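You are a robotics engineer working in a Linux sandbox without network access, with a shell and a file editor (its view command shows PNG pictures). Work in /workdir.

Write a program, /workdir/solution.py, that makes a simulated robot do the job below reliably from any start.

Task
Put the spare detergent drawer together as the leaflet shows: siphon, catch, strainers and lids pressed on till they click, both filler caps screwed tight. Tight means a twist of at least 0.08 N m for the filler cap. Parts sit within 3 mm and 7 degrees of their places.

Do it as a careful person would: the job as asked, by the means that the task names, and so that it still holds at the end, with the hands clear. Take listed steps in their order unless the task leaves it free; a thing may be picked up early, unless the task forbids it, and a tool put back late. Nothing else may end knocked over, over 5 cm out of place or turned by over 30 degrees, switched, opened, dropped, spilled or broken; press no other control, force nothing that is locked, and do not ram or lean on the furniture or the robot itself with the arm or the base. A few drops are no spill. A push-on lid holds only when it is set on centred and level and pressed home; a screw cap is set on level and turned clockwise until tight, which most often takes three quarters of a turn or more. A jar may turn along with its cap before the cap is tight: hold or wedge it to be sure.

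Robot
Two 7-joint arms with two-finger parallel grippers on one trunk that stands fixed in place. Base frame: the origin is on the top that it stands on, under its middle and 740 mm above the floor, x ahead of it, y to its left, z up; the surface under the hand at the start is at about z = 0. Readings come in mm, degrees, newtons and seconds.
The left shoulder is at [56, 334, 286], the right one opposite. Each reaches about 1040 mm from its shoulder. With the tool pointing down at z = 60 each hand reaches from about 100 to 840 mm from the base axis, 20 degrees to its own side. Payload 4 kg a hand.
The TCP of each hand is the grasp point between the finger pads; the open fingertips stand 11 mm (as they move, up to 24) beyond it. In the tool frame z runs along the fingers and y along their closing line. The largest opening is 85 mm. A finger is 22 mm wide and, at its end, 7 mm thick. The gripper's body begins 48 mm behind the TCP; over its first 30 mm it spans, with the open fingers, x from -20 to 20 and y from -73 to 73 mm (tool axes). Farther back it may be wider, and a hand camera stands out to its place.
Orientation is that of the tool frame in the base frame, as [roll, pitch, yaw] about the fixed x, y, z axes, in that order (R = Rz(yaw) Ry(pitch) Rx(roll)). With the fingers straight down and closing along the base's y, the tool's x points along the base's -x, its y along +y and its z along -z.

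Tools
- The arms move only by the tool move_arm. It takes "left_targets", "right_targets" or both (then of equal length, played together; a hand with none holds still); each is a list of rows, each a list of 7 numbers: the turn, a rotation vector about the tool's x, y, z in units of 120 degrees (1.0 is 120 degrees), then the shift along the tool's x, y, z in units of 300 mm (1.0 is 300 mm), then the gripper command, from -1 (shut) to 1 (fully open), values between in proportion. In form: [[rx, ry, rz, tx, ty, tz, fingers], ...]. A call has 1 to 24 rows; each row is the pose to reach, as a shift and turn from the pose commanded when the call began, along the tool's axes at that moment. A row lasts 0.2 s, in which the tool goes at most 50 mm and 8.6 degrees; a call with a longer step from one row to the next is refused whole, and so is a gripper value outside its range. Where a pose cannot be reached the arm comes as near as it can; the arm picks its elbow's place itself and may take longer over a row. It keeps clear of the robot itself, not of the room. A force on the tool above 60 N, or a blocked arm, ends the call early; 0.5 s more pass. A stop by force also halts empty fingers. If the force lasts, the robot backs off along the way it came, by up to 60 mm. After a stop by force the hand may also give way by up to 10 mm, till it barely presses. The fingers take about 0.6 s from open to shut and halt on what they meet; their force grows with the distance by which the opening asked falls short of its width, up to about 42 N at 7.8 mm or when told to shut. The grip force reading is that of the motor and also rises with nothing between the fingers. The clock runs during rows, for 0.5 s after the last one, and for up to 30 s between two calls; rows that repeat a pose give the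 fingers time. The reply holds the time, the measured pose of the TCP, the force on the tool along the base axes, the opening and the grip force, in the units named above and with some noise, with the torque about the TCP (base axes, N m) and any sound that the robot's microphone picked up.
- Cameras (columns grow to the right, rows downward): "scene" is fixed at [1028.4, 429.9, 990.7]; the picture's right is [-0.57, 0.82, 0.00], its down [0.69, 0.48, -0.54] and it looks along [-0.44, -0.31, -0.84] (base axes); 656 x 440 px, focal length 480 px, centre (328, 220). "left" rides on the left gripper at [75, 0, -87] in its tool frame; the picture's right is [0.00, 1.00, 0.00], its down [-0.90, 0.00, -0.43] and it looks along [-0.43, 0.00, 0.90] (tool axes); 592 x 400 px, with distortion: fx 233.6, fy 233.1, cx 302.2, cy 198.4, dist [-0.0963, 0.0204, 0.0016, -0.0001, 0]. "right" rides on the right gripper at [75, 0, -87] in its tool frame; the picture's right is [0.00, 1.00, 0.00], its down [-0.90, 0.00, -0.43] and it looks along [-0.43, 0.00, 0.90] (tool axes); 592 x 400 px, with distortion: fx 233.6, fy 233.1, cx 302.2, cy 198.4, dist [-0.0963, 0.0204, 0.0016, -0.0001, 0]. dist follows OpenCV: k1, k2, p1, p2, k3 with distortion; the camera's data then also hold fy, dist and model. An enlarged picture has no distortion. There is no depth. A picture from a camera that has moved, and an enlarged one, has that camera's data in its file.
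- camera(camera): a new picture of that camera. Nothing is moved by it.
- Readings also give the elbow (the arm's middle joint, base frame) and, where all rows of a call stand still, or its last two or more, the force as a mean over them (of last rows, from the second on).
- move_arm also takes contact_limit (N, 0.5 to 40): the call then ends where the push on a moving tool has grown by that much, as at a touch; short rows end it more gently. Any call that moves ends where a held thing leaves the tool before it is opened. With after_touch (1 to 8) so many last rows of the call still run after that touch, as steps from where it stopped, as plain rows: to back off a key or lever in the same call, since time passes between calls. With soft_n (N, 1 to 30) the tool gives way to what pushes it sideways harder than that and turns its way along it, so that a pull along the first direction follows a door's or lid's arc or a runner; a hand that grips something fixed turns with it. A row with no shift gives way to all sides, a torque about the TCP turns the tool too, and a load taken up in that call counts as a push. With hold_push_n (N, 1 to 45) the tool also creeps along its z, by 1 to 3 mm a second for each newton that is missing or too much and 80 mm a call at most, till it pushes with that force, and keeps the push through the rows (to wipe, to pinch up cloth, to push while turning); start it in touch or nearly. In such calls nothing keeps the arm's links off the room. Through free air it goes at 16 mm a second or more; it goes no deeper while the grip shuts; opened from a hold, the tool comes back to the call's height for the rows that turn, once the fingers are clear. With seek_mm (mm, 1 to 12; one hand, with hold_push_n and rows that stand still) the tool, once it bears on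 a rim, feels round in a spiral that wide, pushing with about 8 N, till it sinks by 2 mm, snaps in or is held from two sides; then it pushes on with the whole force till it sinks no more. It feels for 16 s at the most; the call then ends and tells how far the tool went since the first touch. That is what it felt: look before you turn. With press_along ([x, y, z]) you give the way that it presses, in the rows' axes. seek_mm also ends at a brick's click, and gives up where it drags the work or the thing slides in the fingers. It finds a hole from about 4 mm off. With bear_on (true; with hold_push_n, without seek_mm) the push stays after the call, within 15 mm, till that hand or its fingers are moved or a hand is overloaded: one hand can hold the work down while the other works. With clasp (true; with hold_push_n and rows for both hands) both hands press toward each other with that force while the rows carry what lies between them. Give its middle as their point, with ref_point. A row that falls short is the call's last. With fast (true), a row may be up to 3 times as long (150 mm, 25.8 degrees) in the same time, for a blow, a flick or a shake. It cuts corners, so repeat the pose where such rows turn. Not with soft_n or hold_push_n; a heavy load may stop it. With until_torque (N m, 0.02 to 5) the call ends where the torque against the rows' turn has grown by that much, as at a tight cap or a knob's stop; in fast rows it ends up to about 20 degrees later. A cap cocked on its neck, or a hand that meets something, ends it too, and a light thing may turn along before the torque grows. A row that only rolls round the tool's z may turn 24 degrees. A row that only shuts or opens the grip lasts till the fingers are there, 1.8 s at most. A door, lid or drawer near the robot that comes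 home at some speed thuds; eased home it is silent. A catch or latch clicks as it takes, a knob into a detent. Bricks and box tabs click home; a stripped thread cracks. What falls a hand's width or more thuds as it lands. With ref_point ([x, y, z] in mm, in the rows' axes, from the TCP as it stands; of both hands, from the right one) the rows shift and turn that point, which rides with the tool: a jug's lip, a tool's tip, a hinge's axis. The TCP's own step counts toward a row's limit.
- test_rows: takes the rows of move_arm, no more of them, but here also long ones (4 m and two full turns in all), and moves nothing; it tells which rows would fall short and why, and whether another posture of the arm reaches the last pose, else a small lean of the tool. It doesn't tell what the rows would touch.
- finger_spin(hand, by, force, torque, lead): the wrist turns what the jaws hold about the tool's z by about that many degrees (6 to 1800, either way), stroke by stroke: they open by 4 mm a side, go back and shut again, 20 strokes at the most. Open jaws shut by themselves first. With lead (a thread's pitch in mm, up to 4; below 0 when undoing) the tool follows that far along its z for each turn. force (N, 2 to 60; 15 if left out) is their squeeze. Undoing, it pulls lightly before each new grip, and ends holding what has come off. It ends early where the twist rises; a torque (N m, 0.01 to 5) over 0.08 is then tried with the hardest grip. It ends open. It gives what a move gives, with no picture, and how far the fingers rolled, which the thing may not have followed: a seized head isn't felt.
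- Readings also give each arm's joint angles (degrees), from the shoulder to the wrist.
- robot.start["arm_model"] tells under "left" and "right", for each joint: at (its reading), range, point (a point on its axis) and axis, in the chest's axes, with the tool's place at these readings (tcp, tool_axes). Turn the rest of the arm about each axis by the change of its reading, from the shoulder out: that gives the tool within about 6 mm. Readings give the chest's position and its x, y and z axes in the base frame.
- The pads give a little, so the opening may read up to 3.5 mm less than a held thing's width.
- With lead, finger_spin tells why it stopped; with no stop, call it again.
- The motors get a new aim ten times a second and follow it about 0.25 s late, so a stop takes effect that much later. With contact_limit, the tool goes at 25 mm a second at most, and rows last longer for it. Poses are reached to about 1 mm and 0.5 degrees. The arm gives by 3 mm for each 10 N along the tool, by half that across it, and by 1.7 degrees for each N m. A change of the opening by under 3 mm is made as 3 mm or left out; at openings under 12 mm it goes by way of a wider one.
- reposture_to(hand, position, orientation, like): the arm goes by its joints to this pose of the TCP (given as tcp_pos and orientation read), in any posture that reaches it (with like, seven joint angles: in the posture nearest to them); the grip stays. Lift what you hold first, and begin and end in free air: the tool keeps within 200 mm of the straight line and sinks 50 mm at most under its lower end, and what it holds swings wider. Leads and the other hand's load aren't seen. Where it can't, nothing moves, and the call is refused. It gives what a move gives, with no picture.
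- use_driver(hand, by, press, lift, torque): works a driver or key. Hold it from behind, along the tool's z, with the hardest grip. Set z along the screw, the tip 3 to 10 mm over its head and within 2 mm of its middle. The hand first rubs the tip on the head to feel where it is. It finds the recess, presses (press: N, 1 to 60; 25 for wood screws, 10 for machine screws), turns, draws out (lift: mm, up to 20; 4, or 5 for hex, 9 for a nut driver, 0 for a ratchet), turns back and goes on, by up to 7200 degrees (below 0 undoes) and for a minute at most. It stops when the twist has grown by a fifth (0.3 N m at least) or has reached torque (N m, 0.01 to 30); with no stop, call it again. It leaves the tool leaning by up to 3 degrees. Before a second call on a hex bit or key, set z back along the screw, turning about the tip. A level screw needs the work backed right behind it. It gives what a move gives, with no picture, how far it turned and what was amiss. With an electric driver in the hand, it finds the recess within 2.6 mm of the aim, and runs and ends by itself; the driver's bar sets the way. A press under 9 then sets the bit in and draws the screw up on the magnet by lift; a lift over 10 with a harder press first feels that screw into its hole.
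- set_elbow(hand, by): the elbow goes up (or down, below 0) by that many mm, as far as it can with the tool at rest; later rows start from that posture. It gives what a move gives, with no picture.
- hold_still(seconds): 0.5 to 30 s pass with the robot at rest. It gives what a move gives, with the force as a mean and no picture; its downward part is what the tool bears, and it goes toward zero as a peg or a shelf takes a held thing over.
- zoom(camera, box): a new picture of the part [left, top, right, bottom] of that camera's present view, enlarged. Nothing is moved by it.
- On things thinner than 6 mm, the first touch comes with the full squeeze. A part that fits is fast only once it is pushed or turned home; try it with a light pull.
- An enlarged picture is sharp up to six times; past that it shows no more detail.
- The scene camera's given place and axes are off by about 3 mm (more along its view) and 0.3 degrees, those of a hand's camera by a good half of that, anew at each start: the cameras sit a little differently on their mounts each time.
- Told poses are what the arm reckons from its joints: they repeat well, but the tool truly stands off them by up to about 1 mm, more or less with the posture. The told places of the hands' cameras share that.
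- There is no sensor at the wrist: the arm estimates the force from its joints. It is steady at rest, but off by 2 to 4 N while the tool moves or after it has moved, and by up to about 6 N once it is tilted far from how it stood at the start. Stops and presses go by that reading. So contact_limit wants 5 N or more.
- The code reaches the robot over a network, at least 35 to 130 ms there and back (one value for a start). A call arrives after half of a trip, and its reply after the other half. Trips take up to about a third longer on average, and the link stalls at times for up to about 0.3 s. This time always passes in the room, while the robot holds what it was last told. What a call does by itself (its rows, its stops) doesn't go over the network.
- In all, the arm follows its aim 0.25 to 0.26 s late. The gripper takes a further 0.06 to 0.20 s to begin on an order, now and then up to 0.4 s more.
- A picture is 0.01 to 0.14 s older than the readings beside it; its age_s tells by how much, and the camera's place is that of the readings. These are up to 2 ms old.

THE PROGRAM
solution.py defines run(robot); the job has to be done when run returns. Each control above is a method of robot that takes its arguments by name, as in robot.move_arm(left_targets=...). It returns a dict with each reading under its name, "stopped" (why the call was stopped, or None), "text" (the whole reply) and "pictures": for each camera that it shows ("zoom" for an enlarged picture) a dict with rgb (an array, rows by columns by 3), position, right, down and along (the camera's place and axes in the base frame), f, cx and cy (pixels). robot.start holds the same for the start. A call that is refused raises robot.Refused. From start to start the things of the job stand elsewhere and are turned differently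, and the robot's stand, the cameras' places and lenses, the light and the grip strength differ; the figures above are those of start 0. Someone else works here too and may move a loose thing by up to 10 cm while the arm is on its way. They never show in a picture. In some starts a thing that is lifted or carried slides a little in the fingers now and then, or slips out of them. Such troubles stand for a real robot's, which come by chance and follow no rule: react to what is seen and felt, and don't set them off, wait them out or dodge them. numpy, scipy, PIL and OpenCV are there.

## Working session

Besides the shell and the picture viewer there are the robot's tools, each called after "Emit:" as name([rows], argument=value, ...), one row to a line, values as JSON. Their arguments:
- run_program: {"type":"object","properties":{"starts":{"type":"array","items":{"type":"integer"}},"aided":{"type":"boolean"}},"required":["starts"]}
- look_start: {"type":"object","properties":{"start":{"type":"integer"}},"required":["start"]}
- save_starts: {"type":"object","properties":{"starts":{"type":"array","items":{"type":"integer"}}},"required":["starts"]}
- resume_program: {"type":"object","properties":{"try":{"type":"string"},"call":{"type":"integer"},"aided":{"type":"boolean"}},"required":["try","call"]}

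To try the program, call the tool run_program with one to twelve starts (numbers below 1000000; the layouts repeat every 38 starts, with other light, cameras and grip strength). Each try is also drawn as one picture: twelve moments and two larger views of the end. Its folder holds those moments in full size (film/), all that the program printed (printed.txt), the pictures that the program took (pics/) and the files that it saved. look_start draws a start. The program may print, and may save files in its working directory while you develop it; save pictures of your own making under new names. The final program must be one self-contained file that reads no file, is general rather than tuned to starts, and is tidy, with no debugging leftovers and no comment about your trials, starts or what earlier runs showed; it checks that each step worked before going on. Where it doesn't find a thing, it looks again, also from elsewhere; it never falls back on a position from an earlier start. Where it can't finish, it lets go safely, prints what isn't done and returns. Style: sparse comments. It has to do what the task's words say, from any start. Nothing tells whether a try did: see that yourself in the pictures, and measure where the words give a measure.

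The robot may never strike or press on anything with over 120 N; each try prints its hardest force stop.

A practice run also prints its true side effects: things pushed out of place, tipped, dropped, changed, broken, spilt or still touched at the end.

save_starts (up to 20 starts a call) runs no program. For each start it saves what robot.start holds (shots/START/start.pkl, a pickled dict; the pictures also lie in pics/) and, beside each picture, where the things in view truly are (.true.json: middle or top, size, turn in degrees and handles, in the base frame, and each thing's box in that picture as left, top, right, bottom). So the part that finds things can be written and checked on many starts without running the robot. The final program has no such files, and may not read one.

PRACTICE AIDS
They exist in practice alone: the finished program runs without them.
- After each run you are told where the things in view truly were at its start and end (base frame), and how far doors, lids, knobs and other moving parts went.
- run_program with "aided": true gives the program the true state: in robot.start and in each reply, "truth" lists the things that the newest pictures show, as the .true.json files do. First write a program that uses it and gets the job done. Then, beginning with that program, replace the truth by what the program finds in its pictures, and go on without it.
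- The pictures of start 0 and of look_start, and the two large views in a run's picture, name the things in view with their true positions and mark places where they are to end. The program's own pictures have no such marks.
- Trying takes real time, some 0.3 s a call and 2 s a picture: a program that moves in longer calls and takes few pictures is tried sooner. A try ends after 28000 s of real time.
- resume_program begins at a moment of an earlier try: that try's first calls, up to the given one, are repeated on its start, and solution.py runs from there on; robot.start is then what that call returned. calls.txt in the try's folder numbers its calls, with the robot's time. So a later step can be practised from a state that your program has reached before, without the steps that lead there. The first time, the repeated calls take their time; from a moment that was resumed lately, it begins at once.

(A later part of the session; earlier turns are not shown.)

Emit:
run_program(starts=[570,571,572,573,574,575,576,577,578,579,580,581])

```text
start 570: the program ran to its end; ended at 815 s after 627 calls; force stops 0; side effects: none; picture: runs/069_start570/film.png
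truly, at the start (base frame, mm): detergent drawer tray middle [617.0, -39.0, 23.0], turned 86.0 degrees; powder flap middle [953.0, -120.0, 32.0], turned -59.0 degrees; drawer front middle [384.0, -24.0, 37.0], turned -155.0 degrees; detergent tank middle [531.0, 249.0, 30.0], turned -83.0 degrees; softener tank middle [374.0, 202.0, 30.0], turned 2.0 degrees; siphon cap middle [182.0, 31.0, 11.0], turned 170.0 degrees; release catch middle [776.0, 255.0, 9.0], turned 1.0 degrees; strainer middle [555.0, 150.0, 9.0], turned 96.0 degrees; detergent tank lid middle [802.0, 45.0, 11.0], turned 179.0 degrees; filler cap middle [492.0, 125.0, 8.0], turned 151.0 degrees; strainer middle [233.0, -135.0, 9.0], turned -132.0 degrees; softener tank lid middle [238.0, 270.0, 11.0], turned -99.0 degrees; filler cap middle [126.0, -85.0, 8.0], turned -115.0 degrees; leaflet middle [477.0, -305.0, 133.0], turned 179.0 degrees
truly, at the end (base frame, mm): detergent drawer tray middle [618.0, -38.0, 23.0], turned 75.0 degrees; powder flap middle [620.0, -39.0, 36.0], turned -105.0 degrees; drawer front middle [729.0, -68.0, 38.0], turned 75.0 degrees; detergent tank middle [596.0, -91.0, 34.0], turned -105.0 degrees; softener tank middle [650.0, 11.0, 34.0], turned -106.0 degrees; siphon cap middle [555.0, 37.0, 36.0], turned 164.0 degrees; release catch middle [524.0, -13.0, 45.0], turned 75.0 degrees; strainer middle [650.0, 11.0, 32.0], turned 89.0 degrees; detergent tank lid middle [596.0, -91.0, 69.0], turned 75.0 degrees; filler cap middle [650.0, 11.0, 78.0], turned -30.0 degrees; softener tank lid middle [650.0, 11.0, 69.0], turned -106.0 degrees; filler cap middle [596.0, -91.0, 78.0], turned 123.0 degrees; catch block middle [880.0, -78.0, 9.0], turned 180.0 degrees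; leaflet middle [477.0, -305.0, 133.0], turned 179.0 degrees; dish brush middle [1080.0, -298.0, 20.0], turned -172.0 degrees
The drawer is put together.

start 571: the program ran to its end; ended at 859 s after 638 calls; force stops 0; side effects: none; picture: runs/069_start571/film.png
truly, at the start (base frame, mm): detergent drawer tray middle [331.0, -46.0, 23.0], turned -149.0 degrees; powder flap middle [137.0, 72.0, 32.0], turned 83.0 degrees; drawer front middle [494.0, -345.0, 37.0], turned -96.0 degrees; detergent tank middle [260.0, 309.0, 30.0], turned 81.0 degrees; softener tank middle [355.0, -248.0, 30.0], turned -80.0 degrees; siphon cap middle [314.0, -551.0, 11.0], turned -60.0 degrees; release catch middle [322.0, 210.0, 9.0], turned -87.0 degrees; strainer middle [573.0, 206.0, 9.0], turned -140.0 degrees; detergent tank lid middle [326.0, 137.0, 11.0], turned -92.0 degrees; filler cap middle [101.0, 196.0, 8.0], turned 105.0 degrees; strainer middle [155.0, -379.0, 9.0], turned 7.0 degrees; softener tank lid middle [283.0, -385.0, 11.0], turned -95.0 degrees; filler cap middle [405.0, -459.0, 8.0], turned -115.0 degrees; dish brush middle [648.0, 430.0, 20.0], turned -82.0 degrees; catch block middle [428.0, 230.0, 9.0], turned -90.0 degrees; leaflet middle [651.0, -56.0, 133.0], turned -92.0 degrees
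truly, at the end (base frame, mm): detergent drawer tray middle [325.0, -40.0, 23.0], turned -158.0 degrees; powder flap middle [324.0, -38.0, 36.0], turned 23.0 degrees; drawer front middle [282.0, 67.0, 38.0], turned -158.0 degrees; detergent tank middle [380.0, -26.0, 34.0], turned 22.0 degrees; softener tank middle [266.0, -44.0, 34.0], turned -158.0 degrees; siphon cap middle [304.0, -135.0, 36.0], turned -157.0 degrees; release catch middle [362.0, -130.0, 45.0], turned -158.0 degrees; strainer middle [380.0, -26.0, 32.0], turned 172.0 degrees; detergent tank lid middle [380.0, -26.0, 69.0], turned -158.0 degrees; filler cap middle [266.0, -44.0, 78.0], turned -68.0 degrees; softener tank lid middle [266.0, -44.0, 69.0], turned -159.0 degrees; filler cap middle [380.0, -26.0, 78.0], turned 117.0 degrees; catch block middle [428.0, 230.0, 9.0], turned -90.0 degrees; leaflet middle [651.0, -56.0, 133.0], turned -92.0 degrees
The drawer is put together.

start 572: the program ran to its end; ended at 794 s after 591 calls; force stops 0; side effects: none; picture: runs/069_start572/film.png
truly, at the start (base frame, mm): detergent drawer tray middle [318.0, -85.0, 23.0], turned -85.0 degrees; powder flap middle [420.0, 155.0, 32.0], turned 42.0 degrees; drawer front middle [550.0, -394.0, 37.0], turned -80.0 degrees; detergent tank middle [262.0, 55.0, 30.0], turned -88.0 degrees; softener tank middle [290.0, -235.0, 30.0], turned -83.0 degrees; siphon cap middle [76.0, -237.0, 11.0], turned 164.0 degrees; release catch middle [306.0, 319.0, 9.0], turned -21.0 degrees; strainer middle [479.0, 242.0, 9.0], turned 21.0 degrees; detergent tank lid middle [235.0, 148.0, 11.0], turned -100.0 degrees; filler cap middle [534.0, 309.0, 8.0], turned 108.0 degrees; strainer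 middle [319.0, -389.0, 9.0], turned -69.0 degrees; softener tank lid middle [222.0, -515.0, 11.0], turned 59.0 degrees; filler cap middle [184.0, -376.0, 8.0], turned 18.0 degrees; leaflet middle [609.0, -47.0, 133.0], turned -100.0 degrees; catch block middle [428.0, 230.0, 9.0], turned -90.0 degrees
truly, at the end (base frame, mm): detergent drawer tray middle [320.0, -98.0, 23.0], turned -88.0 degrees; powder flap middle [318.0, -98.0, 36.0], turned 92.0 degrees; drawer front middle [204.0, -102.0, 38.0], turned -88.0 degrees; detergent tank middle [325.0, -42.0, 34.0], turned -88.0 degrees; softener tank middle [303.0, -156.0, 34.0], turned -88.0 degrees; siphon cap middle [401.0, -152.0, 36.0], turned 121.0 degrees; release catch middle [417.0, -95.0, 45.0], turned 92.0 degrees; strainer middle [325.0, -42.0, 32.0], turned 107.0 degrees; detergent tank lid middle [325.0, -42.0, 69.0], turned -88.0 degrees; filler cap middle [325.0, -42.0, 78.0], turned -116.0 degrees; softener tank lid middle [303.0, -156.0, 69.0], turned -88.0 degrees; filler cap middle [303.0, -156.0, 78.0], turned 177.0 degrees; catch block middle [428.0, 230.0, 9.0], turned -90.0 degrees; dish brush middle [648.0, 430.0, 20.0], turned -82.0 degrees; leaflet middle [609.0, -47.0, 133.0], turned -100.0 degrees
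The drawer is put together.

start 573: the program ran to its end; ended at 857 s after 701 calls; force stops 0; side effects: none; picture: runs/069_start573/film.png
truly, at the start (base frame, mm): detergent drawer tray middle [299.0, 71.0, 23.0], turned -91.0 degrees; powder flap middle [273.0, 439.0, 32.0], turned -28.0 degrees; drawer front middle [443.0, -126.0, 37.0], turned -91.0 degrees; detergent tank middle [325.0, 245.0, 30.0], turned -114.0 degrees; softener tank middle [356.0, -163.0, 30.0], turned 17.0 degrees; siphon cap middle [224.0, -89.0, 11.0], turned -156.0 degrees; release catch middle [493.0, 320.0, 9.0], turned -21.0 degrees; strainer middle [288.0, 365.0, 9.0], turned -110.0 degrees; detergent tank lid middle [128.0, 144.0, 11.0], turned 167.0 degrees; filler cap middle [485.0, 220.0, 8.0], turned -94.0 degrees; strainer middle [124.0, -131.0, 9.0], turned -99.0 degrees; softener tank lid middle [382.0, -373.0, 11.0], turned 166.0 degrees; filler cap middle [231.0, -216.0, 8.0], turned -36.0 degrees; catch block middle [428.0, 380.0, 9.0], turned -90.0 degrees; dish brush middle [648.0, 580.0, 20.0], turned -82.0 degrees; leaflet middle [650.0, 45.0, 133.0], turned -90.0 degrees
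truly, at the end (base frame, mm): detergent drawer tray middle [298.0, 77.0, 23.0], turned -101.0 degrees; powder flap middle [296.0, 77.0, 36.0], turned -101.0 degrees; drawer front middle [185.0, 99.0, 38.0], turned -101.0 degrees; detergent tank middle [316.0, 131.0, 34.0], turned -101.0 degrees; softener tank middle [270.0, 25.0, 34.0], turned 79.0 degrees; siphon cap middle [366.0, 7.0, 36.0], turned 19.0 degrees; release catch middle [393.0, 59.0, 45.0], turned 80.0 degrees; detergent tank lid middle [316.0, 131.0, 69.0], turned 79.0 degrees; filler cap middle [316.0, 131.0, 78.0], turned 105.0 degrees; softener tank lid middle [270.0, 25.0, 69.0], turned -101.0 degrees; filler cap middle [270.0, 25.0, 78.0], turned 148.0 degrees; catch block middle [428.0, 380.0, 9.0], turned -90.0 degrees; leaflet middle [650.0, 45.0, 133.0], turned -90.0 degrees; dish brush middle [648.0, 580.0, 20.0], turned -82.0 degrees
The drawer is put together.

start 574: the program ran to its end; ended at 936 s after 666 calls; force stops 0; side effects: none; picture: runs/069_start574/film.png
truly, at the start (base frame, mm): detergent drawer tray middle [257.0, -317.0, 23.0], turned 90.0 degrees; powder flap middle [447.0, -125.0, 32.0], turned 16.0 degrees; drawer front middle [456.0, -573.0, 37.0], turned -79.0 degrees; detergent tank middle [268.0, -156.0, 30.0], turned -107.0 degrees; softener tank middle [226.0, -451.0, 30.0], turned 84.0 degrees; siphon cap middle [370.0, -532.0, 11.0], turned 170.0 degrees; release catch middle [460.0, -58.0, 9.0], turned 49.0 degrees; strainer middle [351.0, 12.0, 9.0], turned -169.0 degrees; detergent tank lid middle [149.0, 123.0, 11.0], turned 74.0 degrees; filler cap middle [432.0, 113.0, 8.0], turned 83.0 degrees; strainer middle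 [119.0, -662.0, 9.0], turned 128.0 degrees; softener tank lid middle [161.0, -541.0, 11.0], turned 103.0 degrees; filler cap middle [292.0, -556.0, 8.0], turned -4.0 degrees; catch block middle [428.0, 30.0, 9.0], turned -90.0 degrees; leaflet middle [630.0, -412.0, 133.0], turned -94.0 degrees; dish brush middle [648.0, 230.0, 20.0], turned -82.0 degrees
truly, at the end (base frame, mm): detergent drawer tray middle [271.0, -279.0, 23.0], turned 82.0 degrees; powder flap middle [273.0, -279.0, 36.0], turned 82.0 degrees; drawer front middle [385.0, -294.0, 38.0], turned 82.0 degrees; detergent tank middle [256.0, -334.0, 34.0], turned -98.0 degrees; softener tank middle [296.0, -225.0, 34.0], turned 82.0 degrees; siphon cap middle [199.0, -212.0, 36.0], turned -173.0 degrees; release catch middle [175.0, -265.0, 45.0], turned 82.0 degrees; strainer middle [296.0, -225.0, 32.0], turned -113.0 degrees; detergent tank lid middle [256.0, -334.0, 69.0], turned -98.0 degrees; filler cap middle [296.0, -225.0, 78.0], turned -137.0 degrees; softener tank lid middle [296.0, -225.0, 69.0], turned -98.0 degrees; filler cap middle [256.0, -334.0, 78.0], turned -145.0 degrees; leaflet middle [630.0, -412.0, 133.0], turned -94.0 degrees; catch block middle [428.0, 30.0, 9.0], turned -90.0 degrees; dish brush middle [648.0, 230.0, 20.0], turned -82.0 degrees
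The drawer is put together.

start 575: the program ran to its end; ended at 916 s after 675 calls; force stops 0; side effects: none; picture: runs/069_start575/film.png
truly, at the start (base frame, mm): detergent drawer tray middle [385.0, -205.0, 23.0], turned 124.0 degrees; powder flap middle [388.0, 20.0, 32.0], turned -122.0 degrees; drawer front middle [439.0, -464.0, 37.0], turned 47.0 degrees; detergent tank middle [79.0, -154.0, 30.0], turned -136.0 degrees; softener tank middle [562.0, -318.0, 30.0], turned 26.0 degrees; siphon cap middle [738.0, -456.0, 11.0], turned -165.0 degrees; release catch middle [333.0, -30.0, 9.0], turned -141.0 degrees; strainer middle [88.0, 83.0, 9.0], turned 144.0 degrees; detergent tank lid middle [233.0, -8.0, 11.0], turned -38.0 degrees; filler cap middle [91.0, -9.0, 8.0], turned 113.0 degrees; strainer middle [512.0, -496.0, 9.0], turned 57.0 degrees; softener tank lid middle [281.0, -431.0, 11.0], turned 32.0 degrees; filler cap middle [585.0, -463.0, 8.0], turned -9.0 degrees; leaflet middle [666.0, -59.0, 133.0], turned -39.0 degrees
truly, at the end (base frame, mm): detergent drawer tray middle [379.0, -200.0, 23.0], turned 114.0 degrees; powder flap middle [381.0, -200.0, 36.0], turned -66.0 degrees; drawer front middle [484.0, -153.0, 38.0], turned 114.0 degrees; detergent tank middle [395.0, -255.0, 34.0], turned -66.0 degrees; softener tank middle [372.0, -142.0, 34.0], turned 114.0 degrees; siphon cap middle [282.0, -182.0, 36.0], turned 54.0 degrees; release catch middle [290.0, -240.0, 45.0], turned -66.0 degrees; detergent tank lid middle [395.0, -255.0, 69.0], turned -66.0 degrees; filler cap middle [372.0, -142.0, 78.0], turned -29.0 degrees; strainer middle [395.0, -255.0, 32.0], turned 159.0 degrees; softener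 tank lid middle [372.0, -142.0, 69.0], turned 114.0 degrees; filler cap middle [395.0, -255.0, 78.0], turned -166.0 degrees; leaflet middle [666.0, -59.0, 133.0], turned -39.0 degrees; catch block middle [211.0, 112.0, 9.0], turned -45.0 degrees; dish brush middle [225.0, 409.0, 20.0], turned -37.0 degrees
The drawer is put together.

start 576: the program ran to its end; ended at 826 s after 627 calls; force stops 0; side effects: none; picture: runs/069_start576/film.png
truly, at the start (base frame, mm): detergent drawer tray middle [291.0, -128.0, 23.0], turned -84.0 degrees; powder flap middle [228.0, 283.0, 32.0], turned 46.0 degrees; drawer front middle [386.0, -348.0, 37.0], turned -78.0 degrees; detergent tank middle [354.0, 67.0, 30.0], turned 64.0 degrees; softener tank middle [106.0, -585.0, 30.0], turned 131.0 degrees; siphon cap middle [285.0, -553.0, 11.0], turned -134.0 degrees; release catch middle [407.0, 299.0, 9.0], turned 39.0 degrees; strainer middle [94.0, -144.0, 9.0], turned -11.0 degrees; detergent tank lid middle [101.0, 153.0, 11.0], turned 128.0 degrees; filler cap middle [449.0, 240.0, 8.0], turned -99.0 degrees; strainer middle [484.0, -186.0, 9.0], turned -110.0 degrees; softener tank lid middle [181.0, -435.0, 11.0], turned 59.0 degrees; filler cap middle [376.0, -484.0, 8.0], turned 55.0 degrees; catch block middle [378.0, 180.0, 9.0], turned -90.0 degrees; leaflet middle [614.0, -83.0, 133.0], turned -89.0 degrees; dish brush middle [598.0, 380.0, 20.0], turned -82.0 degrees
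truly, at the end (base frame, mm): detergent drawer tray middle [281.0, -127.0, 23.0], turned -94.0 degrees; powder flap middle [279.0, -127.0, 36.0], turned -94.0 degrees; drawer front middle [165.0, -119.0, 38.0], turned -94.0 degrees; detergent tank middle [292.0, -71.0, 34.0], turned 86.0 degrees; softener tank middle [259.0, -182.0, 34.0], turned -95.0 degrees; siphon cap middle [356.0, -189.0, 36.0], turned 86.0 degrees; release catch middle [377.0, -134.0, 45.0], turned 86.0 degrees; detergent tank lid middle [292.0, -71.0, 69.0], turned 86.0 degrees; filler cap middle [292.0, -71.0, 78.0], turned -13.0 degrees; strainer middle [292.0, -71.0, 32.0], turned -4.0 degrees; softener tank lid middle [259.0, -182.0, 69.0], turned 85.0 degrees; filler cap middle [259.0, -182.0, 78.0], turned -71.0 degrees; catch block middle [378.0, 180.0, 9.0], turned -90.0 degrees
The drawer is put together.

start 577: the program ran to its end; ended at 787 s after 595 calls; force stops 0; side effects: none; picture: runs/069_start577/film.png
truly, at the start (base frame, mm): detergent drawer tray middle [339.0, -47.0, 23.0], turned -99.0 degrees; powder flap middle [168.0, 341.0, 32.0], turned -155.0 degrees; drawer front middle [386.0, -360.0, 37.0], turned 179.0 degrees; detergent tank middle [286.0, 115.0, 30.0], turned -86.0 degrees; softener tank middle [410.0, -487.0, 30.0], turned -101.0 degrees; siphon cap middle [419.0, -277.0, 11.0], turned 81.0 degrees; release catch middle [402.0, 395.0, 9.0], turned -175.0 degrees; strainer middle [427.0, 186.0, 9.0], turned -171.0 degrees; detergent tank lid middle [65.0, 117.0, 11.0], turned -92.0 degrees; filler cap middle [271.0, 208.0, 8.0], turned 86.0 degrees; strainer middle [205.0, -203.0, 9.0], turned -142.0 degrees;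 softener tank lid middle [142.0, -447.0, 11.0], turned -64.0 degrees; filler cap middle [351.0, -187.0, 8.0], turned 164.0 degrees; catch block middle [378.0, 280.0, 9.0], turned -90.0 degrees; leaflet middle [588.0, -23.0, 133.0], turned -92.0 degrees; dish brush middle [598.0, 480.0, 20.0], turned -82.0 degrees
truly, at the end (base frame, mm): detergent drawer tray middle [347.0, -50.0, 23.0], turned -100.0 degrees; powder flap middle [345.0, -50.0, 36.0], turned -100.0 degrees; drawer front middle [233.0, -31.0, 38.0], turned -100.0 degrees; detergent tank middle [364.0, 3.0, 34.0], turned -100.0 degrees; softener tank middle [319.0, -103.0, 34.0], turned -100.0 degrees; siphon cap middle [416.0, -120.0, 36.0], turned -10.0 degrees; release catch middle [443.0, -67.0, 45.0], turned 81.0 degrees; strainer middle [364.0, 3.0, 32.0], turned -115.0 degrees; detergent tank lid middle [364.0, 3.0, 69.0], turned -100.0 degrees; filler cap middle [364.0, 3.0, 78.0], turned -139.0 degrees; softener tank lid middle [319.0, -103.0, 69.0], turned -100.0 degrees; filler cap middle [319.0, -103.0, 78.0], turned -12.0 degrees; leaflet middle [588.0, -23.0, 133.0], turned -92.0 degrees; catch block middle [378.0, 280.0, 9.0], turned -90.0 degrees; dish brush middle [598.0, 480.0, 20.0], turned -82.0 degrees
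The drawer is put together.

start 578: the program ran to its end; ended at 800 s after 611 calls; force stops 0; side effects: none; picture: runs/069_start578/film.png
truly, at the start (base frame, mm): detergent drawer tray middle [365.0, -5.0, 23.0], turned -108.0 degrees; powder flap middle [133.0, 403.0, 32.0], turned 17.0 degrees; drawer front middle [443.0, -228.0, 37.0], turned 64.0 degrees; detergent tank middle [288.0, 158.0, 30.0], turned -95.0 degrees; softener tank middle [161.0, 1.0, 30.0], turned -161.0 degrees; siphon cap middle [177.0, -190.0, 11.0], turned -153.0 degrees; release catch middle [488.0, 174.0, 9.0], turned 4.0 degrees; strainer middle [542.0, 346.0, 9.0], turned -102.0 degrees; detergent tank lid middle [416.0, 251.0, 11.0], turned -87.0 degrees; filler cap middle [241.0, 255.0, 8.0], turned 147.0 degrees; strainer middle [292.0, -201.0, 9.0], turned 86.0 degrees; softener tank lid middle [246.0, -320.0, 11.0], turned 103.0 degrees; filler cap middle [381.0, -422.0, 8.0], turned 156.0 degrees; catch block middle [428.0, 330.0, 9.0], turned -90.0 degrees; leaflet middle [652.0, -4.0, 133.0], turned -84.0 degrees
truly, at the end (base frame, mm): detergent drawer tray middle [369.0, -17.0, 23.0], turned -119.0 degrees; powder flap middle [367.0, -16.0, 36.0], turned 61.0 degrees; drawer front middle [268.0, 38.0, 38.0], turned -119.0 degrees; detergent tank middle [403.0, 28.0, 34.0], turned -118.0 degrees; softener tank middle [327.0, -58.0, 34.0], turned 61.0 degrees; siphon cap middle [412.0, -105.0, 36.0], turned 151.0 degrees; release catch middle [454.0, -64.0, 45.0], turned 61.0 degrees; strainer middle [403.0, 28.0, 32.0], turned 91.0 degrees; detergent tank lid middle [403.0, 28.0, 69.0], turned -118.0 degrees; filler cap middle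 [403.0, 28.0, 78.0], turned -97.0 degrees; strainer middle [327.0, -58.0, 32.0], turned -149.0 degrees; softener tank lid middle [327.0, -58.0, 69.0], turned 61.0 degrees; filler cap middle [327.0, -58.0, 78.0], turned 98.0 degrees; catch block middle [428.0, 330.0, 9.0], turned -90.0 degrees; leaflet middle [652.0, -4.0, 133.0], turned -84.0 degrees
The drawer is put together.

start 579: the program ran to its end; ended at 889 s after 653 calls; force stops 0; side effects: none; picture: runs/069_start579/film.png
truly, at the start (base frame, mm): detergent drawer tray middle [310.0, -97.0, 23.0], turned 100.0 degrees; powder flap middle [449.0, 110.0, 32.0], turned 114.0 degrees; drawer front middle [462.0, -397.0, 37.0], turned 107.0 degrees; detergent tank middle [294.0, 52.0, 30.0], turned -87.0 degrees; softener tank middle [322.0, -269.0, 30.0], turned -89.0 degrees; siphon cap middle [16.0, -415.0, 11.0], turned 102.0 degrees; release catch middle [365.0, 177.0, 9.0], turned 122.0 degrees; strainer middle [491.0, 205.0, 9.0], turned 78.0 degrees; detergent tank lid middle [199.0, 177.0, 11.0], turned -106.0 degrees; filler cap middle [486.0, -25.0, 8.0], turned -109.0 degrees; strainer middle [473.0, -206.0, 9.0], turned -46.0 degrees; softener tank lid middle [241.0, -358.0, 11.0], turned 75.0 degrees; filler cap middle [360.0, -423.0, 8.0], turned -12.0 degrees; leaflet middle [647.0, -87.0, 133.0], turned -86.0 degrees; catch block middle [428.0, 230.0, 9.0], turned -90.0 degrees
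truly, at the end (base frame, mm): detergent drawer tray middle [315.0, -94.0, 23.0], turned 89.0 degrees; powder flap middle [317.0, -94.0, 36.0], turned 89.0 degrees; drawer front middle [430.0, -96.0, 38.0], turned 89.0 degrees; detergent tank middle [306.0, -150.0, 34.0], turned -92.0 degrees; softener tank middle [335.0, -38.0, 34.0], turned -92.0 degrees; siphon cap middle [236.0, -36.0, 36.0], turned 89.0 degrees; release catch middle [218.0, -92.0, 45.0], turned -92.0 degrees; strainer middle [335.0, -38.0, 32.0], turned -121.0 degrees; detergent tank lid middle [306.0, -150.0, 69.0], turned -92.0 degrees; filler cap middle [335.0, -38.0, 78.0], turned 70.0 degrees; strainer middle [306.0, -150.0, 32.0], turned 104.0 degrees; softener tank lid middle [335.0, -38.0, 69.0], turned 88.0 degrees; filler cap middle [306.0, -150.0, 78.0], turned -149.0 degrees; leaflet middle [647.0, -87.0, 133.0], turned -86.0 degrees; catch block middle [428.0, 230.0, 9.0], turned -90.0 degrees; dish brush middle [648.0, 430.0, 20.0], turned -82.0 degrees
The drawer is put together.

start 580: the program ran to its end; ended at 859 s after 684 calls; force stops 0; side effects: none; picture: runs/069_start580/film.png
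truly, at the start (base frame, mm): detergent drawer tray middle [271.0, 164.0, 23.0], turned 82.0 degrees; powder flap middle [461.0, 494.0, 32.0], turned -172.0 degrees; drawer front middle [314.0, -55.0, 37.0], turned -67.0 degrees; detergent tank middle [271.0, 313.0, 30.0], turned -91.0 degrees; softener tank middle [168.0, 7.0, 30.0], turned 89.0 degrees; siphon cap middle [416.0, -176.0, 11.0], turned 36.0 degrees; release catch middle [293.0, 472.0, 9.0], turned -120.0 degrees; strainer middle [411.0, 370.0, 9.0], turned 1.0 degrees; detergent tank lid middle [87.0, 458.0, 11.0], turned -117.0 degrees; filler cap middle [312.0, 572.0, 8.0], turned 26.0 degrees; strainer middle [413.0, -41.0, 9.0], turned 12.0 degrees; softener tank lid middle [106.0, -137.0, 11.0], turned 139.0 degrees; filler cap middle [462.0, 12.0, 8.0], turned 104.0 degrees; catch block middle [378.0, 480.0, 9.0], turned -90.0 degrees; leaflet middle [615.0, 170.0, 133.0], turned -88.0 degrees; dish brush middle [598.0, 680.0, 20.0], turned -82.0 degrees
truly, at the end (base frame, mm): detergent drawer tray middle [266.0, 176.0, 23.0], turned 78.0 degrees; powder flap middle [269.0, 175.0, 36.0], turned 79.0 degrees; drawer front middle [379.0, 152.0, 38.0], turned 78.0 degrees; detergent tank middle [248.0, 122.0, 34.0], turned -102.0 degrees; softener tank middle [296.0, 227.0, 34.0], turned 78.0 degrees; siphon cap middle [199.0, 247.0, 36.0], turned 169.0 degrees; release catch middle [171.0, 195.0, 45.0], turned 79.0 degrees; strainer middle [296.0, 227.0, 32.0], turned -102.0 degrees; detergent tank lid middle [248.0, 122.0, 69.0], turned 79.0 degrees; filler cap middle [296.0, 227.0, 78.0], turned 74.0 degrees; strainer middle [248.0, 122.0, 32.0], turned -119.0 degrees; softener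 tank lid middle [296.0, 227.0, 69.0], turned -102.0 degrees; filler cap middle [248.0, 122.0, 78.0], turned -36.0 degrees; leaflet middle [615.0, 170.0, 133.0], turned -88.0 degrees; catch block middle [378.0, 481.0, 9.0], turned -89.0 degrees; dish brush middle [598.0, 680.0, 20.0], turned -82.0 degrees
The drawer is put together.

start 581: the program ran to its end; ended at 333 s after 243 calls; force stops 0; side effects: none; picture: runs/069_start581/film.png
truly, at the start (base frame, mm): detergent drawer tray middle [263.0, -230.0, 23.0], turned -87.0 degrees; powder flap middle [369.0, -13.0, 32.0], turned 79.0 degrees; drawer front middle [424.0, -350.0, 37.0], turned -100.0 degrees; detergent tank middle [222.0, -76.0, 30.0], turned -94.0 degrees; softener tank middle [249.0, -445.0, 30.0], turned -101.0 degrees; siphon cap middle [516.0, -559.0, 11.0], turned 116.0 degrees; strainer middle [424.0, -37.0, 9.0], turned -47.0 degrees; detergent tank lid middle [211.0, 64.0, 11.0], turned 74.0 degrees; filler cap middle [460.0, 40.0, 8.0], turned 5.0 degrees; strainer middle [320.0, -367.0, 9.0], turned -55.0 degrees; softener tank lid middle [19.0, -495.0, 11.0], turned 150.0 degrees; filler cap middle [122.0, -630.0, 8.0], turned 109.0 degrees; leaflet middle [592.0, -213.0, 133.0], turned -94.0 degrees; catch block middle [378.0, 80.0, 9.0], turned -90.0 degrees; plastic cup middle [598.0, -870.0, 50.0], turned -90.0 degrees; dish brush middle [598.0, 280.0, 20.0], turned -82.0 degrees
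truly, at the end (base frame, mm): detergent drawer tray middle [153.0, 152.0, 28.0], turned 176.0 degrees; powder flap middle [278.0, -221.0, 32.0], turned 61.0 degrees; drawer front middle [424.0, -350.0, 37.0], turned -100.0 degrees; detergent tank middle [222.0, -82.0, 30.0], turned -97.0 degrees; softener tank middle [249.0, -445.0, 30.0], turned -101.0 degrees; siphon cap middle [516.0, -559.0, 11.0], turned 116.0 degrees; strainer middle [424.0, -37.0, 9.0], turned -47.0 degrees; detergent tank lid middle [196.0, 4.0, 12.0], turned 63.0 degrees; filler cap middle [460.0, 40.0, 8.0], turned 5.0 degrees; strainer middle [320.0, -367.0, 9.0], turned -55.0 degrees; softener tank lid middle [19.0, -495.0, 11.0], turned 150.0 degrees; filler cap middle [122.0, -630.0, 8.0], turned 109.0 degrees; leaflet middle [592.0, -213.0, 133.0], turned -94.0 degrees; catch block middle [378.0, 80.0, 9.0], turned -90.0 degrees
Stopped: the place of the powder flap is out of reach.
Not done: powder flap, release catch, siphon cap, detergent tank, softener tank, strainer of the detergent tank, strainer of the softener tank, detergent lid, softener lid, filler cap of the detergent lid, filler cap of the softener lid, drawer front.
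```

```bash
cd /workdir && ls runs/069_start581 && cat runs/069_start581/printed.txt && wc -l runs/069_start581/calls.txt && wc -l src/*.py
```

```text
calls.txt
film
film.png
pics
printed.txt
solution.py
Stopped: the place of the powder flap is out of reach.
Not done: powder flap, release catch, siphon cap, detergent tank, softener tank, strainer of the detergent tank, strainer of the softener tank, detergent lid, softener lid, filler cap of the detergent lid, filler cap of the softener lid, drawer front.
241 runs/069_start581/calls.txt
   241 src/a_geometry.py
   332 src/b_parts.py
   188 src/c_vision.py
    87 src/d_arm.py
   156 src/e_hand.py
   387 src/f_plan.py
   139 src/g_search.py
   397 src/h_sight.py
   515 src/i_job.py
  2442 total
```

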